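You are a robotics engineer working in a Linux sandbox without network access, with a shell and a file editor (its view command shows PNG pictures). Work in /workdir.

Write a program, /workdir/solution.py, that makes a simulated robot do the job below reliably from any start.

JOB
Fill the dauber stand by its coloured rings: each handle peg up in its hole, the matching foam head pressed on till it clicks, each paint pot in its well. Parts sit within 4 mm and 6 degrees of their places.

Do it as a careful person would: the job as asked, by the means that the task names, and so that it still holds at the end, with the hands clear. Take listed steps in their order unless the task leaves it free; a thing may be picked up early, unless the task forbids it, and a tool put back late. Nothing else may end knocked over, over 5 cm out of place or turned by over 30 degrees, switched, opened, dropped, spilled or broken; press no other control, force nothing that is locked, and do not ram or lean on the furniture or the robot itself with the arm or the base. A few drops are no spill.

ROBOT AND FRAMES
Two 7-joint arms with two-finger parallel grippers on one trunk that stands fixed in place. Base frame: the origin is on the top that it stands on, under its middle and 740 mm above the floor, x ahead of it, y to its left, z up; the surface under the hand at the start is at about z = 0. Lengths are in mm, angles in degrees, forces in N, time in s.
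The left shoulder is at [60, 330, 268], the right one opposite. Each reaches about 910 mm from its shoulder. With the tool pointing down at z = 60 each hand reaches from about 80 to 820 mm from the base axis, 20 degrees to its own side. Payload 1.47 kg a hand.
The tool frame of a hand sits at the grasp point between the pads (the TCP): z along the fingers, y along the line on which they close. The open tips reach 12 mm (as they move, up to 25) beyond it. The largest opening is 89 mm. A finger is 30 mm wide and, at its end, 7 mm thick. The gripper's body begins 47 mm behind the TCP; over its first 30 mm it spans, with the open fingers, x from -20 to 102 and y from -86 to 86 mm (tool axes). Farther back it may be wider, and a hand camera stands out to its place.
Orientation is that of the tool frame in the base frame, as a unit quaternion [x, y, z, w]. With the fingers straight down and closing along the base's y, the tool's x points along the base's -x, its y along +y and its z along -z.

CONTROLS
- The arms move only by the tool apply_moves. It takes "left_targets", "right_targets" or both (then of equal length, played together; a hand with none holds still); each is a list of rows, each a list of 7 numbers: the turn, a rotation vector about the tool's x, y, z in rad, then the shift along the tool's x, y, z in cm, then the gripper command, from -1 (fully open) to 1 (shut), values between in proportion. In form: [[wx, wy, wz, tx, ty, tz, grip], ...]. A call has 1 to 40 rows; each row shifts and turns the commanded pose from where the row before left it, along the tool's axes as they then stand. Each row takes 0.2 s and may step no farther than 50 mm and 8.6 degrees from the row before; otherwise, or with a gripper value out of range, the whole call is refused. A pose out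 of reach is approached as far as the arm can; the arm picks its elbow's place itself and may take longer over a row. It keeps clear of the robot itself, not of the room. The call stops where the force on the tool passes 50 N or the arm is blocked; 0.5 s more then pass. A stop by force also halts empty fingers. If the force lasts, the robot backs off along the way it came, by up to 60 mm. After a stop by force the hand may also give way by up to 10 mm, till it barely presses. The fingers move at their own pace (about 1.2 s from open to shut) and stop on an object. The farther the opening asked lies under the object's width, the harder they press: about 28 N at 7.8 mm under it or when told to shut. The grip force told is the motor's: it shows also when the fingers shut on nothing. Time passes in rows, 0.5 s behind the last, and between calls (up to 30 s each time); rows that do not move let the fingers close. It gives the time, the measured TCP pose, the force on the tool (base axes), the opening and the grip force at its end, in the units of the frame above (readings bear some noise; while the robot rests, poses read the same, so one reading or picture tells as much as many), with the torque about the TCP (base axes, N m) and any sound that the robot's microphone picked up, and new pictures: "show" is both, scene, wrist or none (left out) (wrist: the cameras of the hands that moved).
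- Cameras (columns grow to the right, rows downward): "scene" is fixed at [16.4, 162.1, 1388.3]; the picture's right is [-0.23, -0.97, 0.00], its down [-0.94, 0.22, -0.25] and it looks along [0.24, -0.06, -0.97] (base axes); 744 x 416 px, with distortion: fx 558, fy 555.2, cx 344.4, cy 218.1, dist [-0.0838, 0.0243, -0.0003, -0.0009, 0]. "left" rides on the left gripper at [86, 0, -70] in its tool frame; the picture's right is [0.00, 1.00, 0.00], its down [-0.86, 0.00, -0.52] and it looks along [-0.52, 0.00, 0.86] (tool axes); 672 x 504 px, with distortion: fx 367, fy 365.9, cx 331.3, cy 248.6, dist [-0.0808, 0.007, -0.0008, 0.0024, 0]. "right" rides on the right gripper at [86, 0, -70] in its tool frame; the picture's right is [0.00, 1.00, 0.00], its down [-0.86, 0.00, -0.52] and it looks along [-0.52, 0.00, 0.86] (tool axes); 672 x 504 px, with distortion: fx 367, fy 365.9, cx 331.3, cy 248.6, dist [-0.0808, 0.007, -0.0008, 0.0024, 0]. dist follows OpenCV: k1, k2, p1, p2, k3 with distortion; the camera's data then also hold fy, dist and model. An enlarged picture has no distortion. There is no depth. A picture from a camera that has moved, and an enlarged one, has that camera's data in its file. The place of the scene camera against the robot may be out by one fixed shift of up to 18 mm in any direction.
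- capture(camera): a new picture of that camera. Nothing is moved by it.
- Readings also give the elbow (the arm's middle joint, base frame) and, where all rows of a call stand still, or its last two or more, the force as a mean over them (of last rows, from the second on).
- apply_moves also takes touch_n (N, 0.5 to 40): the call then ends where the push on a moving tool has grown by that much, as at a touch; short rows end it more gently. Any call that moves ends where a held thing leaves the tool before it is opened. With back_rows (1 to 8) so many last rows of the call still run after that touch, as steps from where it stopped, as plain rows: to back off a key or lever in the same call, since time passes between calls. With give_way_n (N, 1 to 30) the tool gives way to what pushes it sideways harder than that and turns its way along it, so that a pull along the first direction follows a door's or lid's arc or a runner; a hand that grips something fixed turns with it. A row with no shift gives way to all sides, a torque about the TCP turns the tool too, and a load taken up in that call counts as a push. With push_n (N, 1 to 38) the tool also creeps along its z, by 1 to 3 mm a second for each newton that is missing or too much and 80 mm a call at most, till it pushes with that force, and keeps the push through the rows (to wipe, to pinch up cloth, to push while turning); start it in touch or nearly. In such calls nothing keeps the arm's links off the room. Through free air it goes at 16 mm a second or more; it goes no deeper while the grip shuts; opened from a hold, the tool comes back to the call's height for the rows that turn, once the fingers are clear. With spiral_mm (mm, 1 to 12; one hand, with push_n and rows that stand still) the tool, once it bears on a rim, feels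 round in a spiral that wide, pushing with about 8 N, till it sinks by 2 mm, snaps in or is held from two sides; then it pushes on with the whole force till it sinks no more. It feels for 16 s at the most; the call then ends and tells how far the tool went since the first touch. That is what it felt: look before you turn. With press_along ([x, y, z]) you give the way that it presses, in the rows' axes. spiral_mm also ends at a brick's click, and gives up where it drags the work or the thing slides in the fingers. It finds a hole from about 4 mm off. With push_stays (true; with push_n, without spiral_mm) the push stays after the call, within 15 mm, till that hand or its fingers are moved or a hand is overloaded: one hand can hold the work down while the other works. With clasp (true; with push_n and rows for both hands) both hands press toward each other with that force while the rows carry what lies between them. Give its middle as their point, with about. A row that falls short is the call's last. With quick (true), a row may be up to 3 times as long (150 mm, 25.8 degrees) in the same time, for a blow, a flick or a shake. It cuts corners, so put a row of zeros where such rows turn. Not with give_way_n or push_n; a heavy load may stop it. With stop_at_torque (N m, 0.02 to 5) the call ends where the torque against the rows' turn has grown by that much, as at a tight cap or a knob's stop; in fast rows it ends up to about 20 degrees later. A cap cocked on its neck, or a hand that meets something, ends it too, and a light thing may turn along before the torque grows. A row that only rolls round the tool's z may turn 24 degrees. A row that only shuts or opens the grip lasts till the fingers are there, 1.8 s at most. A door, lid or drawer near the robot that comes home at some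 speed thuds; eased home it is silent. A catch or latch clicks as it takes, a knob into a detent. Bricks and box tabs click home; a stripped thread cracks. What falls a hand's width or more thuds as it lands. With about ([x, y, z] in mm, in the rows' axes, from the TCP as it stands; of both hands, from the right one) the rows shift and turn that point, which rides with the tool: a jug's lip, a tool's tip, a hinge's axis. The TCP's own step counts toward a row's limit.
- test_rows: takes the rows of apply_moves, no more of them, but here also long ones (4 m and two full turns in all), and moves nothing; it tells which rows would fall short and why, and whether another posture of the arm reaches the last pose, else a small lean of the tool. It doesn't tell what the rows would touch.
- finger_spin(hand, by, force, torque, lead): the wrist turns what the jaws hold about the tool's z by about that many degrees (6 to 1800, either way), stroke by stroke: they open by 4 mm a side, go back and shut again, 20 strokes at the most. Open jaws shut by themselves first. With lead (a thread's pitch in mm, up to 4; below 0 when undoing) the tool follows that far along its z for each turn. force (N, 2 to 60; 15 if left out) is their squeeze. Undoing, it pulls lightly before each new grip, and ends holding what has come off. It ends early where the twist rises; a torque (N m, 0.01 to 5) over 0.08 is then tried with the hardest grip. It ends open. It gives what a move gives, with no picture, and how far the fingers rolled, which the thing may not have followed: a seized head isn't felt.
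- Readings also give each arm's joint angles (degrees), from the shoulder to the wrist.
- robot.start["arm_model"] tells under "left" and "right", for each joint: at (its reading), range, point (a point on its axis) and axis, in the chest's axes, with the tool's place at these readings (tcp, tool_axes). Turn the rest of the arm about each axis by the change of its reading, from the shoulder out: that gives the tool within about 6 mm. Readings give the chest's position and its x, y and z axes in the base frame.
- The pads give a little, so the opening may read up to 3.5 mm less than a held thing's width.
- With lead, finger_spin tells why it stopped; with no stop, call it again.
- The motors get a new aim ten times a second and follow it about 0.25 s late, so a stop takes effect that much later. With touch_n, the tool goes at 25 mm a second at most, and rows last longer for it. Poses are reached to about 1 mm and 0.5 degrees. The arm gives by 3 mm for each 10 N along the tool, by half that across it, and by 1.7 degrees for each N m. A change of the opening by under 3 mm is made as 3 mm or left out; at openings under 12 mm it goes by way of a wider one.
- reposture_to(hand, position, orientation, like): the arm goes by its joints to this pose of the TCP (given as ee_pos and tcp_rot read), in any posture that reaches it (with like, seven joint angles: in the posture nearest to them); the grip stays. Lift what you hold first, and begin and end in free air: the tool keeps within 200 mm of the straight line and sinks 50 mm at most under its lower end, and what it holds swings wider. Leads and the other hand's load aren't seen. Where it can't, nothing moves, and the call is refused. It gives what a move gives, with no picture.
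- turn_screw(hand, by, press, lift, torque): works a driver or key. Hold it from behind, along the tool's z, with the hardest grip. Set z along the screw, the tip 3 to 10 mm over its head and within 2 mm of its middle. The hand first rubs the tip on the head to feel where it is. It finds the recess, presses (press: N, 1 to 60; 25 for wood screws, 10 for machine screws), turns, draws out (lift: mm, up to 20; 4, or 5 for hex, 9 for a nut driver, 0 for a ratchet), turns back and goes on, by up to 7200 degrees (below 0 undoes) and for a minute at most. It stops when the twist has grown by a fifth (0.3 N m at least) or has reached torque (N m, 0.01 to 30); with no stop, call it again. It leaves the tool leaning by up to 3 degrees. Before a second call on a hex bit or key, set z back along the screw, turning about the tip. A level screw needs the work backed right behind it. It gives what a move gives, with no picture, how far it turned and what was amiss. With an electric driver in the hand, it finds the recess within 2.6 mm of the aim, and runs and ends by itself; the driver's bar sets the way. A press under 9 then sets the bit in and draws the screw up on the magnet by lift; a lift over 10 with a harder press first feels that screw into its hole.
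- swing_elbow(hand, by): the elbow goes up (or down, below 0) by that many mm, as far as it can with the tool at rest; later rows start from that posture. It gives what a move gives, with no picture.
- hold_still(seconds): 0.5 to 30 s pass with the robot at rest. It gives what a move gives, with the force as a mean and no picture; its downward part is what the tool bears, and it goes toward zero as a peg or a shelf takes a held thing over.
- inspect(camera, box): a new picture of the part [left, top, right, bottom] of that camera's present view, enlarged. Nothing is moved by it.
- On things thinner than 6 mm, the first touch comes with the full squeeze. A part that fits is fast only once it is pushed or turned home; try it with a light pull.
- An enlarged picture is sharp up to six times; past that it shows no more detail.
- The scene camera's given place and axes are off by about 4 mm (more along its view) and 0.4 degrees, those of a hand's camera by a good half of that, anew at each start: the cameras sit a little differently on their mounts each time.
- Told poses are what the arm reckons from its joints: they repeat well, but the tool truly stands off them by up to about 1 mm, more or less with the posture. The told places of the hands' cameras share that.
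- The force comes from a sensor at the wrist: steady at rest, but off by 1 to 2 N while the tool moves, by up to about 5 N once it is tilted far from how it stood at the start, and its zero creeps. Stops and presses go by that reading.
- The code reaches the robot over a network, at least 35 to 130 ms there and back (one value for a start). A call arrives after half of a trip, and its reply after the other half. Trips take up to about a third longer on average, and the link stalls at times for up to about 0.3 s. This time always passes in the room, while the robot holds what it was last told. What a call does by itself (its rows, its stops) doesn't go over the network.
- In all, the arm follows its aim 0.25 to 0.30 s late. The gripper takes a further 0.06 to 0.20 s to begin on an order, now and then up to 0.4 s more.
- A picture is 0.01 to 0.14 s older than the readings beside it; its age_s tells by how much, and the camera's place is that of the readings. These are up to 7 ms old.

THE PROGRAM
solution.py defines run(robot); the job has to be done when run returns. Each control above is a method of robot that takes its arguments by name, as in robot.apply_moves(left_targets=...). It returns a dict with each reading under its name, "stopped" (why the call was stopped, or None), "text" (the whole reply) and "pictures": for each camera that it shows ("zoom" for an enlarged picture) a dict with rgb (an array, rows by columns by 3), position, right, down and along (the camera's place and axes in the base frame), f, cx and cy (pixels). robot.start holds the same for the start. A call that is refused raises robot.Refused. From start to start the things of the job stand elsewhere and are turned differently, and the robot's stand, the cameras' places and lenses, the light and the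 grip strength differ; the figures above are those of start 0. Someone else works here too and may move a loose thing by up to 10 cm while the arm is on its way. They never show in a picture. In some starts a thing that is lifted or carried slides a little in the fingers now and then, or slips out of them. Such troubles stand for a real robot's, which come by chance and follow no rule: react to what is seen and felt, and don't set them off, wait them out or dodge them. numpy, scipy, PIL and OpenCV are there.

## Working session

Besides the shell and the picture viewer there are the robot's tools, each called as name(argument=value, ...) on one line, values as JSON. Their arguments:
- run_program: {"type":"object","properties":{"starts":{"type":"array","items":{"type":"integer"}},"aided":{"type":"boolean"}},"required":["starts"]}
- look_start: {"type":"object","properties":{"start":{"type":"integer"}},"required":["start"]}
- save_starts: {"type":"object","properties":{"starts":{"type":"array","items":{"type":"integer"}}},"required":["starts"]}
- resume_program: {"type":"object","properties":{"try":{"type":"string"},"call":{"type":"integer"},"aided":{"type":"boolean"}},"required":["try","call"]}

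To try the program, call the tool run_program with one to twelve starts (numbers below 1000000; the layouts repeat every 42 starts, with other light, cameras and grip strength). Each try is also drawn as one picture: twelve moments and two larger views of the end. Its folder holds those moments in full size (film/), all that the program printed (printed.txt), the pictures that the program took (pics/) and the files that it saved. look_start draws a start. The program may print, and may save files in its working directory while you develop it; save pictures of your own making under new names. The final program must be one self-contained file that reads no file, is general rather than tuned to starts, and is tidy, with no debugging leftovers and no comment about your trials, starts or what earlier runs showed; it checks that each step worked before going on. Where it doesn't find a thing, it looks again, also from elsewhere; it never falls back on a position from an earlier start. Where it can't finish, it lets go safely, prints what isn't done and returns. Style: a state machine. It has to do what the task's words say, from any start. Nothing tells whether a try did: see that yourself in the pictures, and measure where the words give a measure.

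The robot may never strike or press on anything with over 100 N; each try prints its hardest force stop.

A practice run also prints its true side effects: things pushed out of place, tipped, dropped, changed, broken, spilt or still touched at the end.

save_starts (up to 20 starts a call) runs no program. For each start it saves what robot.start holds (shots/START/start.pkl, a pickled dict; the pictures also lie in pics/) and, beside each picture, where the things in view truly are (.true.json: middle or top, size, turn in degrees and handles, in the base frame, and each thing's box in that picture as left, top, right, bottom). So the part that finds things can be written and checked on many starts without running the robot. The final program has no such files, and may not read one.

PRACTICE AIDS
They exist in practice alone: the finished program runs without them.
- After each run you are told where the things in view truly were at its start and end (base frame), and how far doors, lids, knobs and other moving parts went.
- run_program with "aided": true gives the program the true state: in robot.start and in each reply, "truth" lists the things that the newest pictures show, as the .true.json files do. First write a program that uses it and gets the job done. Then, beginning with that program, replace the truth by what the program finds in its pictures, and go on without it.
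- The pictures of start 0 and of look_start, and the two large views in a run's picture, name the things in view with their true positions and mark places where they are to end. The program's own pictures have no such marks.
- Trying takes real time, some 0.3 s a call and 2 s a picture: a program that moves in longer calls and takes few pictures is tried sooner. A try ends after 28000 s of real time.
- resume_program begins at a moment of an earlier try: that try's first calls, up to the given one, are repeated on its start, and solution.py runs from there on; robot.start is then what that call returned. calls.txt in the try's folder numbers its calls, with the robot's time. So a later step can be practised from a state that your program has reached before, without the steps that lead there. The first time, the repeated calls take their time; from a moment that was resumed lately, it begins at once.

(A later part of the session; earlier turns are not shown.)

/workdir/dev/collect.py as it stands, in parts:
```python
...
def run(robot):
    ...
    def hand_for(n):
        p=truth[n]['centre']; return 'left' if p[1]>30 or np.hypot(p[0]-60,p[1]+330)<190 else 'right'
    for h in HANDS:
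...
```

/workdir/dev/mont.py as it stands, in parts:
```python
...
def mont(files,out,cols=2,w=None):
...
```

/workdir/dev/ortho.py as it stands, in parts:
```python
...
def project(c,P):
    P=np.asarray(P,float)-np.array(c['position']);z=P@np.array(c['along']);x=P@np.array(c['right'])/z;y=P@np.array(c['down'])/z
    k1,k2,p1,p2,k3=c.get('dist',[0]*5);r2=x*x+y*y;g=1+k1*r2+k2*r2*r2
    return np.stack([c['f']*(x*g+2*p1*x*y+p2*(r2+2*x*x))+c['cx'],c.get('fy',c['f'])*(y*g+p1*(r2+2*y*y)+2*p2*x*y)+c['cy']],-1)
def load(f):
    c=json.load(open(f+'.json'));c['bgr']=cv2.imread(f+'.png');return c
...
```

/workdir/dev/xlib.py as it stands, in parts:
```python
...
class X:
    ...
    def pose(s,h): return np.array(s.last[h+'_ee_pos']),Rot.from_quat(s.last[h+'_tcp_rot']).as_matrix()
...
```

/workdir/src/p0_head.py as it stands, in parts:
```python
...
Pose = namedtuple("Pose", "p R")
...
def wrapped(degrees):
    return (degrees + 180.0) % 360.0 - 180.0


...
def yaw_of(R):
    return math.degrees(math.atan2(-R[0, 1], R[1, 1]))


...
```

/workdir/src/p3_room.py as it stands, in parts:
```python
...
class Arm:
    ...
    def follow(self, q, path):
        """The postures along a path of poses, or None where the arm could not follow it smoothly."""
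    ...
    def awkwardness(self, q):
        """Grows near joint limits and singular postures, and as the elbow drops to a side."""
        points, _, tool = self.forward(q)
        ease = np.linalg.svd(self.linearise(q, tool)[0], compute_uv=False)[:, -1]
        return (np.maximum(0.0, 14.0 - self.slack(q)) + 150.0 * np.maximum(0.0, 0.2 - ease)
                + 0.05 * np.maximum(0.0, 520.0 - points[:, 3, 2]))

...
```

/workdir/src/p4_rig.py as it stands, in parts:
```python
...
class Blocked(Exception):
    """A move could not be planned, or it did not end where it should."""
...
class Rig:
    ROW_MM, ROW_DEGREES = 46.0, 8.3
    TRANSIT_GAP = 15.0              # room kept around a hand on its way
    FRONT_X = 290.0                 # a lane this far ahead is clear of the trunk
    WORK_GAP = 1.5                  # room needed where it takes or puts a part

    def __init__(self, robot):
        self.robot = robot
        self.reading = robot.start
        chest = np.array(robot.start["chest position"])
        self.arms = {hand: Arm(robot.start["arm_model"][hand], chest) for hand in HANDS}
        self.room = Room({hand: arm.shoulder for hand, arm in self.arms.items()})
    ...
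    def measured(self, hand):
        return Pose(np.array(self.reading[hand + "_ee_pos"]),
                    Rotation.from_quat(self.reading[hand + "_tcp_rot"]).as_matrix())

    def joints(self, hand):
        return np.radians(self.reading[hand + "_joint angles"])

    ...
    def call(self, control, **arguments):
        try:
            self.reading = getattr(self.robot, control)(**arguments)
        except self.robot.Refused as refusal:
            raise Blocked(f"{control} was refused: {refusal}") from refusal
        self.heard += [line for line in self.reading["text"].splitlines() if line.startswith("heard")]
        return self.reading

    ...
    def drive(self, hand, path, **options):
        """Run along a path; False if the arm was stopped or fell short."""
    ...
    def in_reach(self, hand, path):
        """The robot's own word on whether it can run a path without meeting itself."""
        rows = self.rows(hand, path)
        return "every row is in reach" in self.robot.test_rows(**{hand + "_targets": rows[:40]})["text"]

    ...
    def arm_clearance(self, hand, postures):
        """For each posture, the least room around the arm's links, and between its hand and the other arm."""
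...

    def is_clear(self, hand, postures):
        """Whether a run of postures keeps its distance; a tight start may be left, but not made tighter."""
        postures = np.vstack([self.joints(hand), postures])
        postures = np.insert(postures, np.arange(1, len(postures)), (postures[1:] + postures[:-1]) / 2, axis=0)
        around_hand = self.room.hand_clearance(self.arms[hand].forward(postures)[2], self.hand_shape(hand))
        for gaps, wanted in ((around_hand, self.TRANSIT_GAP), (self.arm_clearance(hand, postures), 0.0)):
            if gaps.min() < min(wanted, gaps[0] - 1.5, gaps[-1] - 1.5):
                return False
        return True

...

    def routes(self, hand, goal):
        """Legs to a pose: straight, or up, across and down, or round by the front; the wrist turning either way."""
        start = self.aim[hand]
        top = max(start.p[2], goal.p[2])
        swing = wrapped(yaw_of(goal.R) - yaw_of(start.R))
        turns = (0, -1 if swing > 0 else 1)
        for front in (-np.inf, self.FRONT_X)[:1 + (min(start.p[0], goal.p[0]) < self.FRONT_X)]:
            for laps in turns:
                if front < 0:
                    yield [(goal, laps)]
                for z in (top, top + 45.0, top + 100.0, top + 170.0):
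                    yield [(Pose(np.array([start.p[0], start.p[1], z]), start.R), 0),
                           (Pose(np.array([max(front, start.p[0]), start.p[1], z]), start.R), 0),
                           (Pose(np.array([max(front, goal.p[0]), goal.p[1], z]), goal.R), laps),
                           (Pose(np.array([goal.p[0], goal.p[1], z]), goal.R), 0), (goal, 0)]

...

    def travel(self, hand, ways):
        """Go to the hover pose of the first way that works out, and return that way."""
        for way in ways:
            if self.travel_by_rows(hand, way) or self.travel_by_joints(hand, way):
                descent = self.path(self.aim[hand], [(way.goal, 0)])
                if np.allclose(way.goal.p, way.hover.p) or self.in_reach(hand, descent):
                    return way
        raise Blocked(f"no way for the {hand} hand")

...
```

```bash
cd /workdir && python3 - <<'E'
s=open('src/p4_rig.py').read()
old=s[s.index("    def routes(self, hand, goal):"):s.index("    def travel(self, hand, ways):")]
new='''    def exits(self, hand, pose, posture, z):
        """Clear ways from a pose to the height z, straight up or by the lane in front: (stops, last posture)."""
        arm = self.arms[hand]
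        lane = self.LANE_X, np.clip(pose.p[1], arm.shoulder[1] - 380.0, arm.shoulder[1] + 380.0)
        for points in ([(*pose.p[:2], z)], [(*lane, z)], [(*lane, pose.p[2]), (*lane, z)]):
            stops = [Pose(np.array(point), pose.R) for point in points]
            postures = arm.follow(posture, self.path(pose, [(stop, 0) for stop in stops]))
            if postures is not None and self.is_clear(hand, posture, postures):
                yield stops, postures[-1]

    def crossings(self, hand, way, heights):
        """Pairs of a way out of the present pose and a way (backwards) into the hover pose."""
        for z in heights:
            entries = list(self.exits(hand, way.hover, way.posture, z))
            for leaving in self.exits(hand, self.aim[hand], self.joints(hand), z) if entries else ():
                for entry in entries:
                    yield leaving, entry

    def routes(self, hand, way):
        """Legs to the hover pose, the plainest first; the wrist may turn either way round."""
        start = self.aim[hand]
        top = max(start.p[2], way.hover.p[2])
        turns = (0, -1 if wrapped(yaw_of(way.hover.R) - yaw_of(start.R)) > 0 else 1)
        for laps in turns:
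            yield [(way.hover, laps)]
        for (out, _), (back, _) in self.crossings(hand, way, top + np.array([0.0, 45.0, 100.0, 170.0])):
            for laps in turns:
                yield [(stop, laps * (stop is back[-1])) for stop in out + back[::-1] + [way.hover]]

    def travel_by_rows(self, hand, way):
        arm, posture = self.arms[hand], self.joints(hand)
        descent = self.path(way.hover, [(way.goal, 0)], 25.0)
        planned = arm.follow(way.posture, descent)
        limit = 6.0 + (arm.awkwardness(planned[-1:])[0] if planned is not None else 0.0)
        for legs in self.routes(hand, way):
            path = self.path(self.aim[hand], legs)
            postures = arm.follow(posture, path)
            working = None if postures is None else arm.follow(postures[-1], descent)
            if (working is not None and arm.awkwardness(working[-1:])[0] <= limit
                    and self.arm_clearance(hand, np.vstack([postures[-1], working])).min() >= 0.0
                    and self.is_clear(hand, posture, postures) and self.in_reach(hand, path)):
                self.must(self.drive(hand, path), hand)
                return True
        return False

    def travel_by_joints(self, hand, way):
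        """Change the posture high above the table, then come down."""
        top = max(self.aim[hand].p[2], way.hover.p[2])
        for (out, first), (back, last) in self.crossings(hand, way, np.unique(np.maximum(top, [230.0, 290.0, 360.0]))):
            rise = self.path(self.aim[hand], [(stop, 0) for stop in out])
            if not (self.is_clear(hand, first, np.linspace(first, last, 25)) and self.in_reach(hand, rise)):
                continue
            self.must(self.drive(hand, rise), hand)
            try:
                self.call("reposture_to", hand=hand, position=back[-1].p.tolist(), like=np.degrees(last).tolist(),
                          orientation=Rotation.from_matrix(back[-1].R).as_quat().tolist())
            except Blocked:
                return False
            self.aim[hand] = self.measured(hand) if self.reading["stopped"] else back[-1]
            self.must(not self.reading["stopped"], hand)
            return self.travel_by_rows(hand, way)
        return False

    def must(self, arrived, hand):
        if not arrived:
            raise Blocked(f"the {hand} arm was stopped on its way: {self.reading['stopped'] or 'out of reach'}")

'''
s=s.replace(old,new)
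s=s.replace("""    FRONT_X = 290.0  ""","""    LANE_X = 330.0   """)
s=s.replace('''    def is_clear(self, hand, postures):''','''    def is_clear(self, hand, start, postures):''')
s=s.replace("np.vstack([self.joints(hand), postures])\n        postures = np.insert","np.vstack([start, postures])\n        postures = np.insert")
open('src/p4_rig.py','w').write(s)
s=open('dev/collect.py').read()
s=s.replace("or np.hypot(p[0]-60,p[1]+330)<190","")
open('dev/collect.py','w').write(s)
E
cat src/p0_head.py src/p3_room.py src/p4_rig.py dev/collect.py > solution.py; python3 dev/fake.py $(seq 0 41) 2>&1 | tr '\n' ';' | sed 's/\([0-9]\.[0-9]\)[0-9]*/\1/g'
```

```text
0 t 43.2 repost 0 cpu 2.1;1 t 44.0 repost 1 cpu 3.0;2 t 38.2 repost 0 cpu 1.3;3 t 36.8 repost 1 cpu 2.8;4 t 36.3 repost 0 cpu 1.2;5 t 42.4 repost 0 cpu 1.5;6 t 46.6 repost 0 cpu 1.7;7 t 39.0 repost 0 cpu 1.3;8 t 45.8 repost 0 cpu 1.5;9 t 43.0 repost 0 cpu 2.1;10 t 38.6 repost 0 cpu 1.2;11 t 39.8 repost 0 cpu 1.2;12 t 36.5 repost 0 cpu 1.1;13 t 39.0 repost 0 cpu 1.1;14 t 41.0 repost 0 cpu 2.5;15 t 42.4 repost 0 cpu 1.1;16 t 40.4 repost 0 cpu 0.5;17 t 42.8 repost 0 cpu 0.9;18 t 40.0 repost 1 cpu 1.6;19 t 44.4 repost 0 cpu 0.7;20 t 39.5 repost 1 cpu 0.9;21 t 40.1 repost 1 cpu 1.5;22 t 44.6 repost 0 cpu 1.3;23 t 37.3 repost 0 cpu 1.0;24 t 45.6 repost 0 cpu 2.1;25 t 36.8 repost 0 cpu 0.9;26 t 39.8 repost 0 cpu 1.2;27 t 39.8 repost 1 cpu 1.5;28 t 38.6 repost 0 cpu 1.0;29 t 37.6 repost 0 cpu 0.9;30 t 41.2 repost 0 cpu 1.1;31 t 40.3 repost 1 cpu 2.8;32 t 38.6 repost 0 cpu 1.1;33 t 39.6 repost 1 cpu 2.4;34 t 44.0 repost 0 cpu 1.2;35 t 38.8 repost 0 cpu 1.1;36 t 40.8 repost 0 cpu 1.1;Traceback (most recent call last):;  File "/workdir/dev/fake.py", line 31, in <module>;    f=Fake(S,int(n)); t=time.process_time(); S['run'](f); print(n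,'t',f.t,'repost',f.nrep,'cpu',time.process_time()-t);                                             ~~~~~~~~^^^;  File "solution.py", line 593, in run;    else: c=np.array(truth['dauber parts board']['centre'][:2]); room.board=Place(c,0); c=c-[62,0]; room.stand=Place(c,0);                     ~~~~~^^^^^^^^^^^^^^^^^^^^^^;KeyError: 'dauber parts board';
```

run_program(starts=[6,10,19,8,1,7,22,34], aided=true)

```text
start 6: the program ran to its end; ended at 52 s after 49 calls; force stops 0; side effects: none; picture: runs/009_start6/film.png
truly, at the start (base frame, mm): white dauber handle middle [337.0, 198.0, 57.0], turned -90.0 degrees; white paint pot middle [357.0, -425.0, 32.0], turned -121.0 degrees; pink dauber handle middle [255.0, 198.0, 57.0], turned -90.0 degrees; pink paint pot middle [423.0, 180.0, 32.0], turned 11.0 degrees; purple dauber handle middle [337.0, 274.0, 57.0], turned -90.0 degrees; purple paint pot middle [427.0, -178.0, 32.0], turned -16.0 degrees; red dauber handle middle [255.0, 350.0, 57.0], turned -90.0 degrees; red paint pot middle [332.0, 432.0, 17.0], turned -2.0 degrees; green dauber handle middle [255.0, 274.0, 57.0], turned -90.0 degrees; green paint pot middle [393.0, -339.0, 32.0], turned 167.0 degrees; white foam head middle [213.0, -465.0, 20.0], turned -172.0 degrees; pink foam head middle [330.0, -329.0, 30.0], turned 27.0 degrees; purple foam head middle [210.0, -322.0, 30.0], turned -45.0 degrees; red foam head middle [240.0, -228.0, 30.0], turned 35.0 degrees; green foam head middle [337.0, -238.0, 30.0], turned -90.0 degrees; dauber stand middle [318.0, -20.0, 29.0], turned -90.0 degrees
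truly, at the end (base frame, mm): white dauber handle middle [337.0, 198.0, 57.0], turned -90.0 degrees; white paint pot middle [357.0, -425.0, 32.0], turned -121.0 degrees; pink dauber handle middle [255.0, 198.0, 57.0], turned -90.0 degrees; pink paint pot middle [423.0, 180.0, 32.0], turned 11.0 degrees; purple dauber handle middle [337.0, 274.0, 57.0], turned -90.0 degrees; purple paint pot middle [427.0, -178.0, 32.0], turned -16.0 degrees; red dauber handle middle [255.0, 350.0, 57.0], turned -90.0 degrees; red paint pot middle [332.0, 432.0, 17.0], turned -2.0 degrees; green dauber handle middle [255.0, 274.0, 57.0], turned -90.0 degrees; green paint pot middle [393.0, -339.0, 32.0], turned 167.0 degrees; white foam head middle [213.0, -465.0, 20.0], turned -172.0 degrees; pink foam head middle [330.0, -329.0, 30.0], turned 27.0 degrees; purple foam head middle [210.0, -322.0, 30.0], turned -45.0 degrees; red foam head middle [240.0, -228.0, 30.0], turned 35.0 degrees; green foam head middle [337.0, -238.0, 30.0], turned -90.0 degrees; dauber parts board middle [380.0, -20.0, 17.0], turned -90.0 degrees

start 10: the program ran to its end; ended at 45 s after 40 calls; force stops 0; side effects: none; picture: runs/009_start10/film.png
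truly, at the start (base frame, mm): white dauber handle middle [337.0, 198.0, 57.0], turned -90.0 degrees; white paint pot middle [337.0, -390.0, 32.0], turned -90.0 degrees; pink dauber handle middle [255.0, 198.0, 57.0], turned -90.0 degrees; pink paint pot middle [441.0, 180.0, 32.0], turned 116.0 degrees; purple dauber handle middle [337.0, 274.0, 57.0], turned -90.0 degrees; purple paint pot middle [471.0, -145.0, 32.0], turned 96.0 degrees; red dauber handle middle [255.0, 350.0, 57.0], turned -90.0 degrees; red paint pot middle [374.0, 366.0, 32.0], turned 48.0 degrees; green dauber handle middle [255.0, 274.0, 57.0], turned -90.0 degrees; green paint pot middle [489.0, -244.0, 32.0], turned -95.0 degrees; white foam head middle [233.0, -386.0, 30.0], turned -137.0 degrees; pink foam head middle [393.0, -307.0, 30.0], turned -26.0 degrees; purple foam head middle [274.0, -300.0, 30.0], turned -120.0 degrees; red foam head middle [131.0, -213.0, 21.0], turned 126.0 degrees; green foam head middle [395.0, -228.0, 30.0], turned -61.0 degrees; dauber stand middle [318.0, -20.0, 29.0], turned -90.0 degrees
truly, at the end (base frame, mm): white dauber handle middle [337.0, 198.0, 57.0], turned -90.0 degrees; white paint pot middle [337.0, -390.0, 32.0], turned -90.0 degrees; pink dauber handle middle [255.0, 198.0, 57.0], turned -90.0 degrees; pink paint pot middle [441.0, 180.0, 32.0], turned 116.0 degrees; purple dauber handle middle [337.0, 274.0, 57.0], turned -90.0 degrees; purple paint pot middle [471.0, -145.0, 32.0], turned 96.0 degrees; red dauber handle middle [255.0, 350.0, 57.0], turned -90.0 degrees; red paint pot middle [374.0, 366.0, 32.0], turned 48.0 degrees; green dauber handle middle [255.0, 274.0, 57.0], turned -90.0 degrees; green paint pot middle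 [489.0, -244.0, 32.0], turned -95.0 degrees; white foam head middle [233.0, -386.0, 30.0], turned -137.0 degrees; pink foam head middle [393.0, -307.0, 30.0], turned -26.0 degrees; purple foam head middle [274.0, -300.0, 30.0], turned -120.0 degrees; red foam head middle [131.0, -213.0, 21.0], turned 126.0 degrees; green foam head middle [395.0, -228.0, 30.0], turned -61.0 degrees; lilac t-shirt middle [165.0, -736.0, 32.0], its own corners (two of the hem, then the upper outer ends) [[119.0, -733.0, 2.0], [165.0, -750.0, 1.0], [214.0, -814.0, 1.0], [155.0, -629.0, 4.0]], the middle of its top edge [216.0, -710.0, 2.0], 21% lying open

start 19: the program ran to its end; ended at 50 s after 49 calls; force stops 0; side effects: none; picture: runs/009_start19/film.png
truly, at the start (base frame, mm): white dauber handle middle [337.0, 198.0, 57.0], turned -90.0 degrees; white paint pot middle [406.0, -477.0, 17.0], turned -179.0 degrees; pink dauber handle middle [255.0, 198.0, 57.0], turned -90.0 degrees; pink paint pot middle [480.0, 155.0, 32.0], turned -179.0 degrees; purple dauber handle middle [337.0, 274.0, 57.0], turned -90.0 degrees; purple paint pot middle [438.0, -218.0, 32.0], turned -66.0 degrees; red dauber handle middle [255.0, 350.0, 57.0], turned -90.0 degrees; red paint pot middle [394.0, 318.0, 32.0], turned 24.0 degrees; green dauber handle middle [255.0, 274.0, 57.0], turned -90.0 degrees; green paint pot middle [437.0, -323.0, 32.0], turned 171.0 degrees; white foam head middle [211.0, -410.0, 30.0], turned -63.0 degrees; pink foam head middle [342.0, -344.0, 30.0], turned 82.0 degrees; purple foam head middle [279.0, -278.0, 30.0], turned 103.0 degrees; red foam head middle [188.0, -245.0, 26.0], turned 126.0 degrees; green foam head middle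 [361.0, -217.0, 30.0], turned 5.0 degrees; dauber stand middle [318.0, -20.0, 29.0], turned -90.0 degrees
truly, at the end (base frame, mm): white dauber handle middle [337.0, 198.0, 57.0], turned -90.0 degrees; white paint pot middle [406.0, -477.0, 17.0], turned -179.0 degrees; pink dauber handle middle [255.0, 198.0, 57.0], turned -90.0 degrees; pink paint pot middle [480.0, 155.0, 32.0], turned -179.0 degrees; purple dauber handle middle [337.0, 274.0, 57.0], turned -90.0 degrees; purple paint pot middle [438.0, -218.0, 32.0], turned -66.0 degrees; red dauber handle middle [255.0, 350.0, 57.0], turned -90.0 degrees; red paint pot middle [394.0, 318.0, 32.0], turned 24.0 degrees; green dauber handle middle [255.0, 274.0, 57.0], turned -90.0 degrees; green paint pot middle [437.0, -323.0, 32.0], turned 171.0 degrees; white foam head middle [211.0, -410.0, 30.0], turned -63.0 degrees; pink foam head middle [342.0, -344.0, 30.0], turned 82.0 degrees; purple foam head middle [279.0, -278.0, 30.0], turned 103.0 degrees; red foam head middle [188.0, -245.0, 26.0], turned 126.0 degrees; green foam head middle [361.0, -217.0, 30.0], turned 5.0 degrees; lilac t-shirt middle [165.0, -736.0, 32.0], its own corners (two of the hem, then the upper outer ends) [[119.0, -733.0, 2.0], [164.0, -750.0, 1.0], [214.0, -814.0, 1.0], [155.0, -629.0, 4.0]], the middle of its top edge [216.0, -710.0, 2.0], 21% lying open

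start 8: the program ran to its end; ended at 51 s after 40 calls; force stops 0; side effects: none; picture: runs/009_start8/film.png
truly, at the start (base frame, mm): white dauber handle middle [287.0, 248.0, 57.0], turned -90.0 degrees; white paint pot middle [304.0, -342.0, 32.0], turned 4.0 degrees; pink dauber handle middle [205.0, 248.0, 57.0], turned -90.0 degrees; pink paint pot middle [415.0, 198.0, 32.0], turned -113.0 degrees; purple dauber handle middle [287.0, 324.0, 57.0], turned -90.0 degrees; purple paint pot middle [396.0, -174.0, 32.0], turned 75.0 degrees; red dauber handle middle [205.0, 400.0, 57.0], turned -90.0 degrees; red paint pot middle [308.0, 382.0, 32.0], turned 2.0 degrees; green dauber handle middle [205.0, 324.0, 57.0], turned -90.0 degrees; green paint pot middle [389.0, -245.0, 32.0], turned -26.0 degrees; white foam head middle [3.0, -180.0, 21.0], turned -104.0 degrees; pink foam head middle [287.0, -264.0, 30.0], turned -90.0 degrees; purple foam head middle [208.0, -225.0, 30.0], turned -50.0 degrees; red foam head middle [157.0, -126.0, 30.0], turned -100.0 degrees; green foam head middle [287.0, -188.0, 30.0], turned -90.0 degrees; dauber parts board middle [330.0, 30.0, 17.0], turned -90.0 degrees
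truly, at the end (base frame, mm): white dauber handle middle [287.0, 248.0, 57.0], turned -90.0 degrees; white paint pot middle [304.0, -342.0, 32.0], turned 4.0 degrees; pink dauber handle middle [205.0, 248.0, 57.0], turned -90.0 degrees; pink paint pot middle [415.0, 198.0, 32.0], turned -113.0 degrees; purple dauber handle middle [287.0, 324.0, 57.0], turned -90.0 degrees; purple paint pot middle [396.0, -174.0, 32.0], turned 75.0 degrees; red dauber handle middle [205.0, 400.0, 57.0], turned -90.0 degrees; red paint pot middle [308.0, 382.0, 32.0], turned 2.0 degrees; green dauber handle middle [205.0, 324.0, 57.0], turned -90.0 degrees; green paint pot middle [389.0, -245.0, 32.0], turned -26.0 degrees; white foam head middle [3.0, -180.0, 21.0], turned -104.0 degrees; pink foam head middle [287.0, -264.0, 30.0], turned -90.0 degrees; purple foam head middle [208.0, -225.0, 30.0], turned -50.0 degrees; red foam head middle [157.0, -126.0, 30.0], turned -100.0 degrees; green foam head middle [287.0, -188.0, 30.0], turned -90.0 degrees; dauber stand middle [268.0, 30.0, 29.0], turned -90.0 degrees

start 1: the program ran to its end; ended at 52 s after 49 calls; force stops 0; side effects: none; picture: runs/009_start1/film.png
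truly, at the start (base frame, mm): white dauber handle middle [337.0, 398.0, 57.0], turned -90.0 degrees; white paint pot middle [331.0, -270.0, 17.0], turned -2.0 degrees; pink dauber handle middle [255.0, 398.0, 57.0], turned -90.0 degrees; pink paint pot middle [465.0, 336.0, 32.0], turned 169.0 degrees; purple dauber handle middle [337.0, 474.0, 57.0], turned -90.0 degrees; purple paint pot middle [449.0, -21.0, 32.0], turned 117.0 degrees; red dauber handle middle [255.0, 550.0, 57.0], turned -90.0 degrees; red paint pot middle [360.0, 550.0, 32.0], turned -94.0 degrees; green dauber handle middle [255.0, 474.0, 57.0], turned -90.0 degrees; green paint pot middle [431.0, -142.0, 32.0], turned 154.0 degrees; white foam head middle [126.0, -177.0, 21.0], turned -167.0 degrees; pink foam head middle [337.0, -114.0, 30.0], turned -90.0 degrees; purple foam head middle [99.0, 21.0, 21.0], turned -30.0 degrees; red foam head middle [106.0, 116.0, 21.0], turned -119.0 degrees; green foam head middle [337.0, -38.0, 30.0], turned -90.0 degrees; dauber stand middle [318.0, 180.0, 29.0], turned -90.0 degrees
truly, at the end (base frame, mm): white dauber handle middle [337.0, 398.0, 57.0], turned -90.0 degrees; white paint pot middle [331.0, -270.0, 17.0], turned -2.0 degrees; pink dauber handle middle [255.0, 398.0, 57.0], turned -90.0 degrees; pink paint pot middle [465.0, 336.0, 32.0], turned 169.0 degrees; purple dauber handle middle [337.0, 474.0, 57.0], turned -90.0 degrees; purple paint pot middle [449.0, -21.0, 32.0], turned 117.0 degrees; red dauber handle middle [255.0, 550.0, 57.0], turned -90.0 degrees; red paint pot middle [360.0, 550.0, 32.0], turned -94.0 degrees; green dauber handle middle [255.0, 474.0, 57.0], turned -90.0 degrees; green paint pot middle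 [431.0, -142.0, 32.0], turned 154.0 degrees; white foam head middle [126.0, -177.0, 21.0], turned -167.0 degrees; pink foam head middle [337.0, -114.0, 30.0], turned -90.0 degrees; purple foam head middle [99.0, 21.0, 21.0], turned -30.0 degrees; red foam head middle [106.0, 116.0, 21.0], turned -119.0 degrees; green foam head middle [337.0, -38.0, 30.0], turned -90.0 degrees; dauber parts board middle [380.0, 180.0, 17.0], turned -90.0 degrees

start 7: the program ran to its end; ended at 46 s after 43 calls; force stops 0; side effects: none; picture: runs/009_start7/film.png
truly, at the start (base frame, mm): white dauber handle middle [337.0, 198.0, 57.0], turned -90.0 degrees; white paint pot middle [337.0, -390.0, 32.0], turned -90.0 degrees; pink dauber handle middle [255.0, 198.0, 57.0], turned -90.0 degrees; pink paint pot middle [471.0, 171.0, 32.0], turned 15.0 degrees; purple dauber handle middle [337.0, 274.0, 57.0], turned -90.0 degrees; purple paint pot middle [414.0, -157.0, 32.0], turned 170.0 degrees; red dauber handle middle [255.0, 350.0, 57.0], turned -90.0 degrees; red paint pot middle [361.0, 377.0, 32.0], turned 34.0 degrees; green dauber handle middle [255.0, 274.0, 57.0], turned -90.0 degrees; green paint pot middle [454.0, -290.0, 32.0], turned -114.0 degrees; white foam head middle [232.0, -419.0, 30.0], turned -163.0 degrees; pink foam head middle [337.0, -314.0, 30.0], turned -90.0 degrees; purple foam head middle [91.0, -188.0, 21.0], turned -23.0 degrees; red foam head middle [176.0, -169.0, 20.0], turned -91.0 degrees; green foam head middle [337.0, -238.0, 30.0], turned -90.0 degrees; dauber stand middle [318.0, -20.0, 29.0], turned -90.0 degrees
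truly, at the end (base frame, mm): white dauber handle middle [337.0, 198.0, 57.0], turned -90.0 degrees; white paint pot middle [337.0, -390.0, 32.0], turned -90.0 degrees; pink dauber handle middle [255.0, 198.0, 57.0], turned -90.0 degrees; pink paint pot middle [471.0, 171.0, 32.0], turned 15.0 degrees; purple dauber handle middle [337.0, 274.0, 57.0], turned -90.0 degrees; purple paint pot middle [414.0, -157.0, 32.0], turned 170.0 degrees; red dauber handle middle [255.0, 350.0, 57.0], turned -90.0 degrees; red paint pot middle [361.0, 377.0, 32.0], turned 34.0 degrees; green dauber handle middle [255.0, 274.0, 57.0], turned -90.0 degrees; green paint pot middle [454.0, -290.0, 32.0], turned -114.0 degrees; white foam head middle [232.0, -419.0, 30.0], turned -163.0 degrees; pink foam head middle [337.0, -314.0, 30.0], turned -90.0 degrees; purple foam head middle [91.0, -188.0, 21.0], turned -23.0 degrees; red foam head middle [176.0, -169.0, 20.0], turned -91.0 degrees; green foam head middle [337.0, -238.0, 30.0], turned -90.0 degrees; lilac t-shirt middle [165.0, -736.0, 32.0], its own corners (two of the hem, then the upper outer ends) [[119.0, -733.0, 2.0], [164.0, -750.0, 1.0], [214.0, -814.0, 1.0], [155.0, -629.0, 4.0]], the middle of its top edge [216.0, -710.0, 2.0], 21% lying open

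start 22: the program ran to its end; ended at 56 s after 49 calls; force stops 0; side effects: none; picture: runs/009_start22/film.png
truly, at the start (base frame, mm): white dauber handle middle [337.0, 198.0, 57.0], turned -90.0 degrees; white paint pot middle [357.0, -472.0, 17.0], turned 2.0 degrees; pink dauber handle middle [255.0, 198.0, 57.0], turned -90.0 degrees; pink paint pot middle [468.0, 130.0, 32.0], turned -12.0 degrees; purple dauber handle middle [337.0, 274.0, 57.0], turned -90.0 degrees; purple paint pot middle [449.0, -199.0, 32.0], turned -162.0 degrees; red dauber handle middle [255.0, 350.0, 57.0], turned -90.0 degrees; red paint pot middle [366.0, 337.0, 32.0], turned -110.0 degrees; green dauber handle middle [255.0, 274.0, 57.0], turned -90.0 degrees; green paint pot middle [482.0, -287.0, 32.0], turned 31.0 degrees; white foam head middle [267.0, -351.0, 30.0], turned -10.0 degrees; pink foam head middle [337.0, -314.0, 30.0], turned -90.0 degrees; purple foam head middle [207.0, -333.0, 30.0], turned -7.0 degrees; red foam head middle [125.0, -191.0, 21.0], turned -159.0 degrees; green foam head middle [359.0, -239.0, 30.0], turned -46.0 degrees; dauber stand middle [318.0, -20.0, 29.0], turned -90.0 degrees
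truly, at the end (base frame, mm): white dauber handle middle [337.0, 198.0, 57.0], turned -90.0 degrees; white paint pot middle [357.0, -472.0, 17.0], turned 2.0 degrees; pink dauber handle middle [255.0, 198.0, 57.0], turned -90.0 degrees; pink paint pot middle [468.0, 130.0, 32.0], turned -12.0 degrees; purple dauber handle middle [337.0, 274.0, 57.0], turned -90.0 degrees; purple paint pot middle [449.0, -199.0, 32.0], turned -162.0 degrees; red dauber handle middle [255.0, 350.0, 57.0], turned -90.0 degrees; red paint pot middle [366.0, 337.0, 32.0], turned -110.0 degrees; green dauber handle middle [255.0, 274.0, 57.0], turned -90.0 degrees; green paint pot middle [482.0, -287.0, 32.0], turned 31.0 degrees; white foam head middle [267.0, -351.0, 30.0], turned -10.0 degrees; pink foam head middle [337.0, -314.0, 30.0], turned -90.0 degrees; purple foam head middle [207.0, -333.0, 30.0], turned -7.0 degrees; red foam head middle [125.0, -191.0, 21.0], turned -159.0 degrees; green foam head middle [359.0, -239.0, 30.0], turned -46.0 degrees; dauber stand middle [318.0, -20.0, 29.0], turned -90.0 degrees

start 34: the program ran to its end; ended at 53 s after 43 calls; force stops 0; side effects: none; picture: runs/009_start34/film.png
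truly, at the start (base frame, mm): white dauber handle middle [337.0, 198.0, 57.0], turned -90.0 degrees; white paint pot middle [337.0, -390.0, 32.0], turned -90.0 degrees; pink dauber handle middle [255.0, 198.0, 57.0], turned -90.0 degrees; pink paint pot middle [502.0, 137.0, 32.0], turned -17.0 degrees; purple dauber handle middle [337.0, 274.0, 57.0], turned -90.0 degrees; purple paint pot middle [406.0, -200.0, 32.0], turned 114.0 degrees; red dauber handle middle [255.0, 350.0, 57.0], turned -90.0 degrees; red paint pot middle [385.0, 300.0, 32.0], turned -76.0 degrees; green dauber handle middle [255.0, 274.0, 57.0], turned -90.0 degrees; green paint pot middle [437.0, -291.0, 32.0], turned 87.0 degrees; white foam head middle [171.0, -424.0, 20.0], turned 98.0 degrees; pink foam head middle [329.0, -331.0, 30.0], turned 96.0 degrees; purple foam head middle [34.0, -192.0, 21.0], turned 108.0 degrees; red foam head middle [173.0, -166.0, 21.0], turned -117.0 degrees; green foam head middle [337.0, -238.0, 30.0], turned -90.0 degrees; dauber stand middle [318.0, -20.0, 29.0], turned -90.0 degrees
truly, at the end (base frame, mm): white dauber handle middle [337.0, 198.0, 57.0], turned -90.0 degrees; white paint pot middle [337.0, -390.0, 32.0], turned -90.0 degrees; pink dauber handle middle [255.0, 198.0, 57.0], turned -90.0 degrees; pink paint pot middle [502.0, 137.0, 32.0], turned -17.0 degrees; purple dauber handle middle [337.0, 274.0, 57.0], turned -90.0 degrees; purple paint pot middle [406.0, -200.0, 32.0], turned 114.0 degrees; red dauber handle middle [255.0, 350.0, 57.0], turned -90.0 degrees; red paint pot middle [385.0, 300.0, 32.0], turned -76.0 degrees; green dauber handle middle [255.0, 274.0, 57.0], turned -90.0 degrees; green paint pot middle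 [437.0, -291.0, 32.0], turned 87.0 degrees; white foam head middle [171.0, -424.0, 20.0], turned 98.0 degrees; pink foam head middle [329.0, -331.0, 30.0], turned 96.0 degrees; purple foam head middle [34.0, -192.0, 21.0], turned 108.0 degrees; red foam head middle [173.0, -166.0, 21.0], turned -117.0 degrees; green foam head middle [337.0, -238.0, 30.0], turned -90.0 degrees; dauber parts board middle [380.0, -20.0, 17.0], turned -90.0 degrees
```

```bash
cd /workdir && for d in runs/009_*; do grep -h BLOCKED $d/printed.txt; done; cat > dev/data.py <<'E'
import pickle,glob,numpy as np,cv2
def logs(pat='/workdir/runs/009_*'):
    for d in sorted(glob.glob(pat)):
        L=pickle.load(open(d+'/log.pkl','rb')); L['name']=d.split('_start')[-1]; yield L
if __name__=='__main__':
    from mont import mont
    for L in logs():
        print(L['name'],[e['tag'] for e in L['log']])
        mont([e['pic']['rgb'][...,::-1] for e in L['log'][:9]],f"/workdir/pics/c{L['name']}.png",3,600)
E
python3 dev/data.py
```

```text
1 ['survey', 'survey', 'cal', 'cal', 'cal', np.str_('red paint pot'), np.str_('red dauber handle'), 'cal', 'cal', 'cal', 'white paint pot', 'white paint pot', 'white foam head', np.str_('purple paint pot')]
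10 ['survey', 'survey', 'cal', 'cal', 'cal', np.str_('red paint pot'), 'cal', 'cal', 'cal', 'red foam head', 'red foam head', 'white foam head']
19 ['survey', 'survey', 'cal', 'cal', 'cal', np.str_('pink dauber handle'), np.str_('purple dauber handle'), 'cal', 'cal', 'cal', 'white paint pot', 'white paint pot', 'red foam head', 'red foam head', 'white foam head']
22 ['survey', 'survey', 'cal', 'cal', 'cal', 'cal', 'cal', 'cal', 'white paint pot', 'white paint pot', 'red foam head', 'red foam head', 'white foam head', np.str_('purple paint pot'), np.str_('pink foam head')]
34 ['survey', 'survey', 'cal', 'cal', 'cal', np.str_('red paint pot'), np.str_('pink dauber handle'), 'cal', 'cal', 'cal', 'white foam head', 'white foam head', np.str_('green paint pot')]
6 ['survey', 'survey', 'cal', 'cal', 'cal', 'red paint pot', 'red paint pot', np.str_('green dauber handle'), np.str_('pink dauber handle'), 'cal', 'cal', 'cal', 'white foam head', 'white foam head', np.str_('purple paint pot')]
7 ['survey', 'survey', 'cal', 'cal', 'cal', np.str_('red dauber handle'), np.str_('green dauber handle'), 'cal', 'cal', 'cal', 'red foam head', 'red foam head', 'white foam head']
8 ['survey', 'survey', 'cal', 'cal', 'cal', np.str_('green dauber handle'), 'cal', 'cal', 'cal', 'white foam head', np.str_('white paint pot'), np.str_('red foam head')]
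```

View /workdir/pics/c6.png

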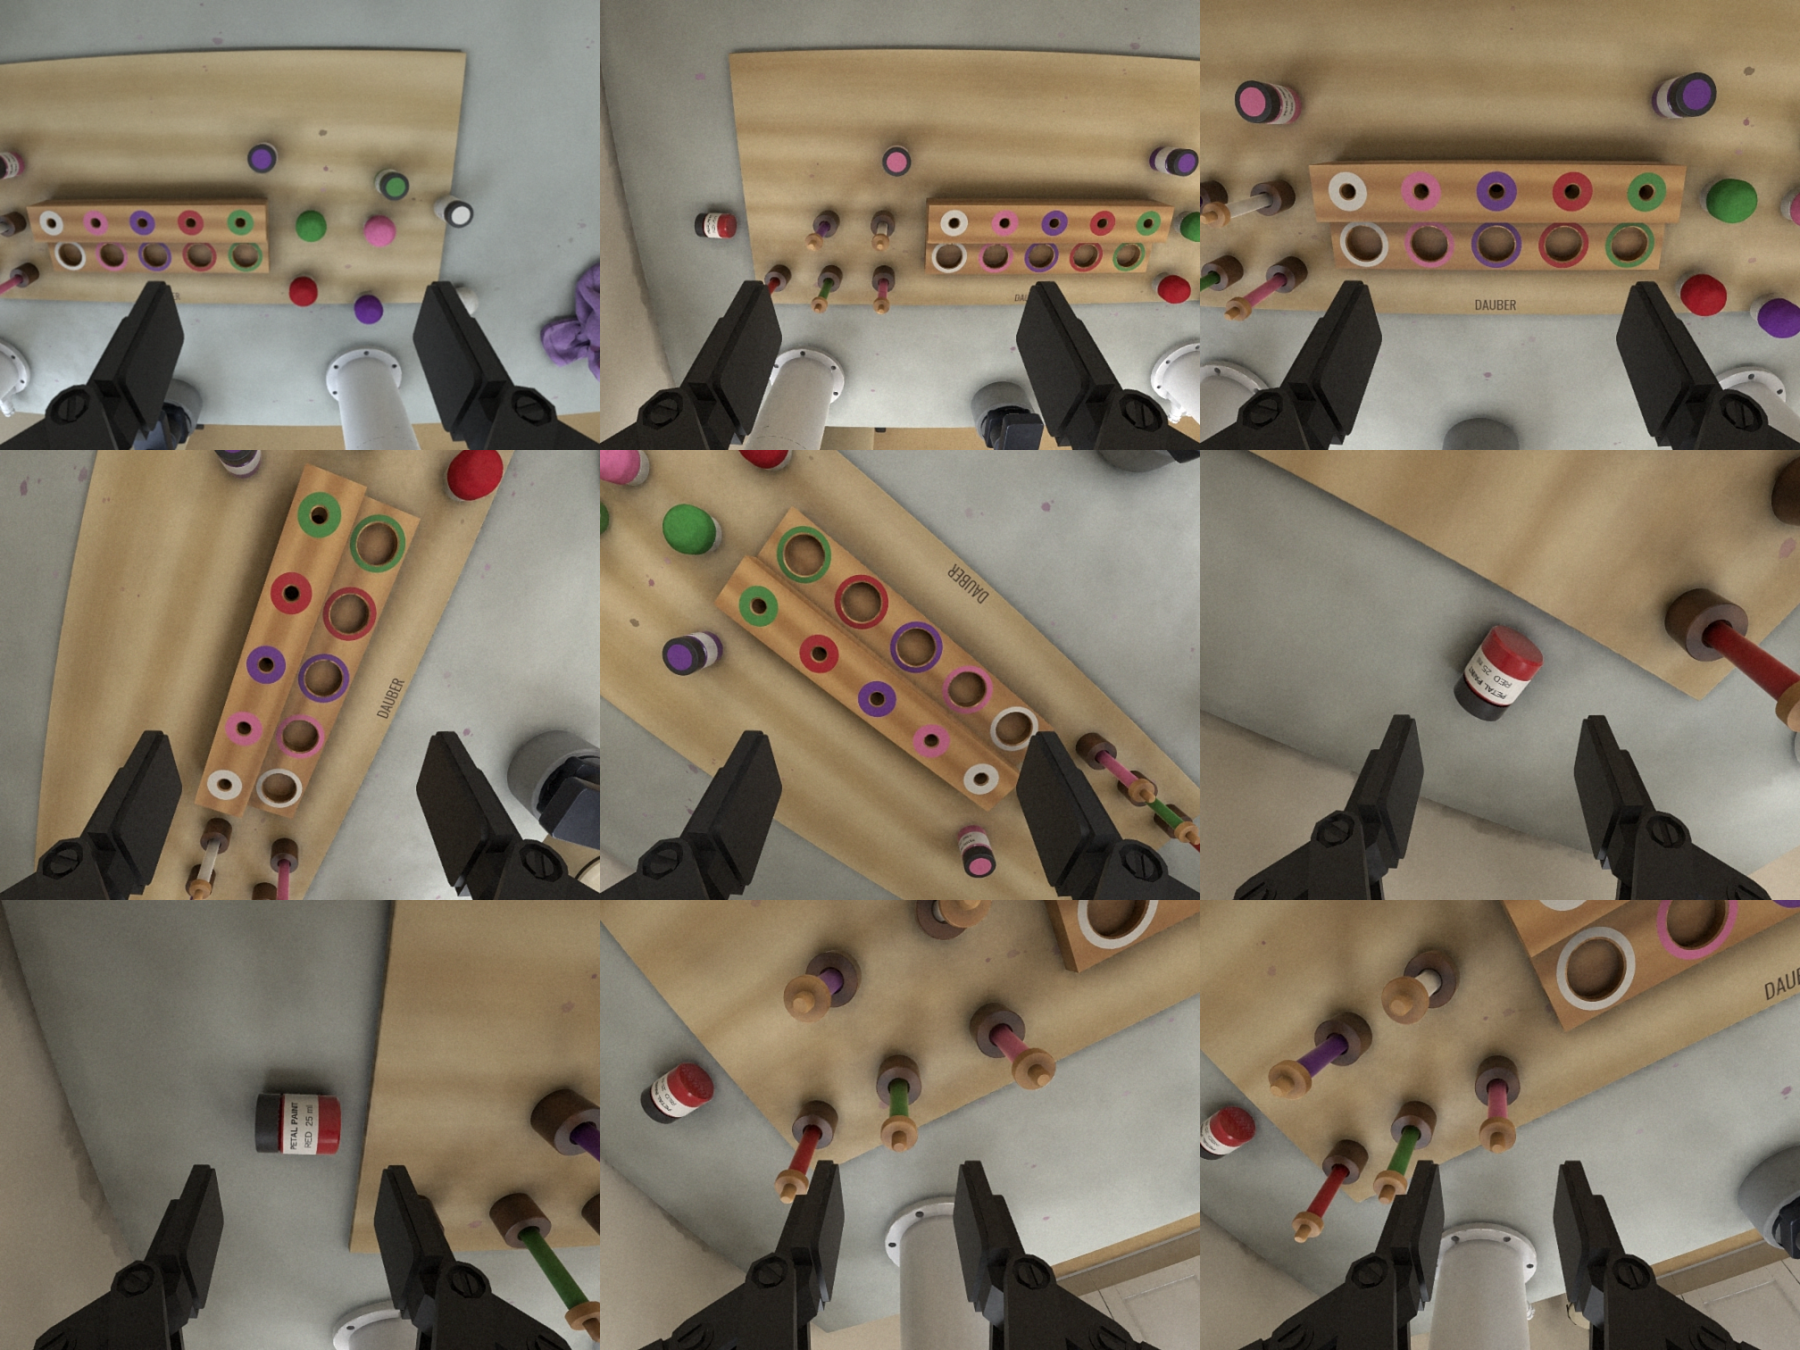

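```bash
cd /workdir && cat > dev/v1.py <<'E'
from data import *; from mont import mont; from ortho import project
ims=[]
for L in logs():
    for e in L['log']:
        if e['tag'] in L['truth'] and 'handle' not in e['tag']:
            t=L['truth'][e['tag']]; u,v=project(e['pic'],t['centre']).astype(int)
            im=cv2.resize(e['pic']['rgb'][v-75:v+75,u-75:u+75,::-1],None,fx=1.5,fy=1.5,interpolation=cv2.INTER_CUBIC)
            cv2.putText(im,f"{L['name']} {t['tilt']} {t['centre'][2]}",(3,14),0,.5,(0,255,255),1); ims.append(im)
mont(ims,'/workdir/pics/a.png',7)
mont([e['pic']['rgb'][...,::-1] for L in logs() for e in L['log'][:1]],'/workdir/pics/b.png',3,600)
E
python3 dev/v1.py
```

```text
(no output)
```

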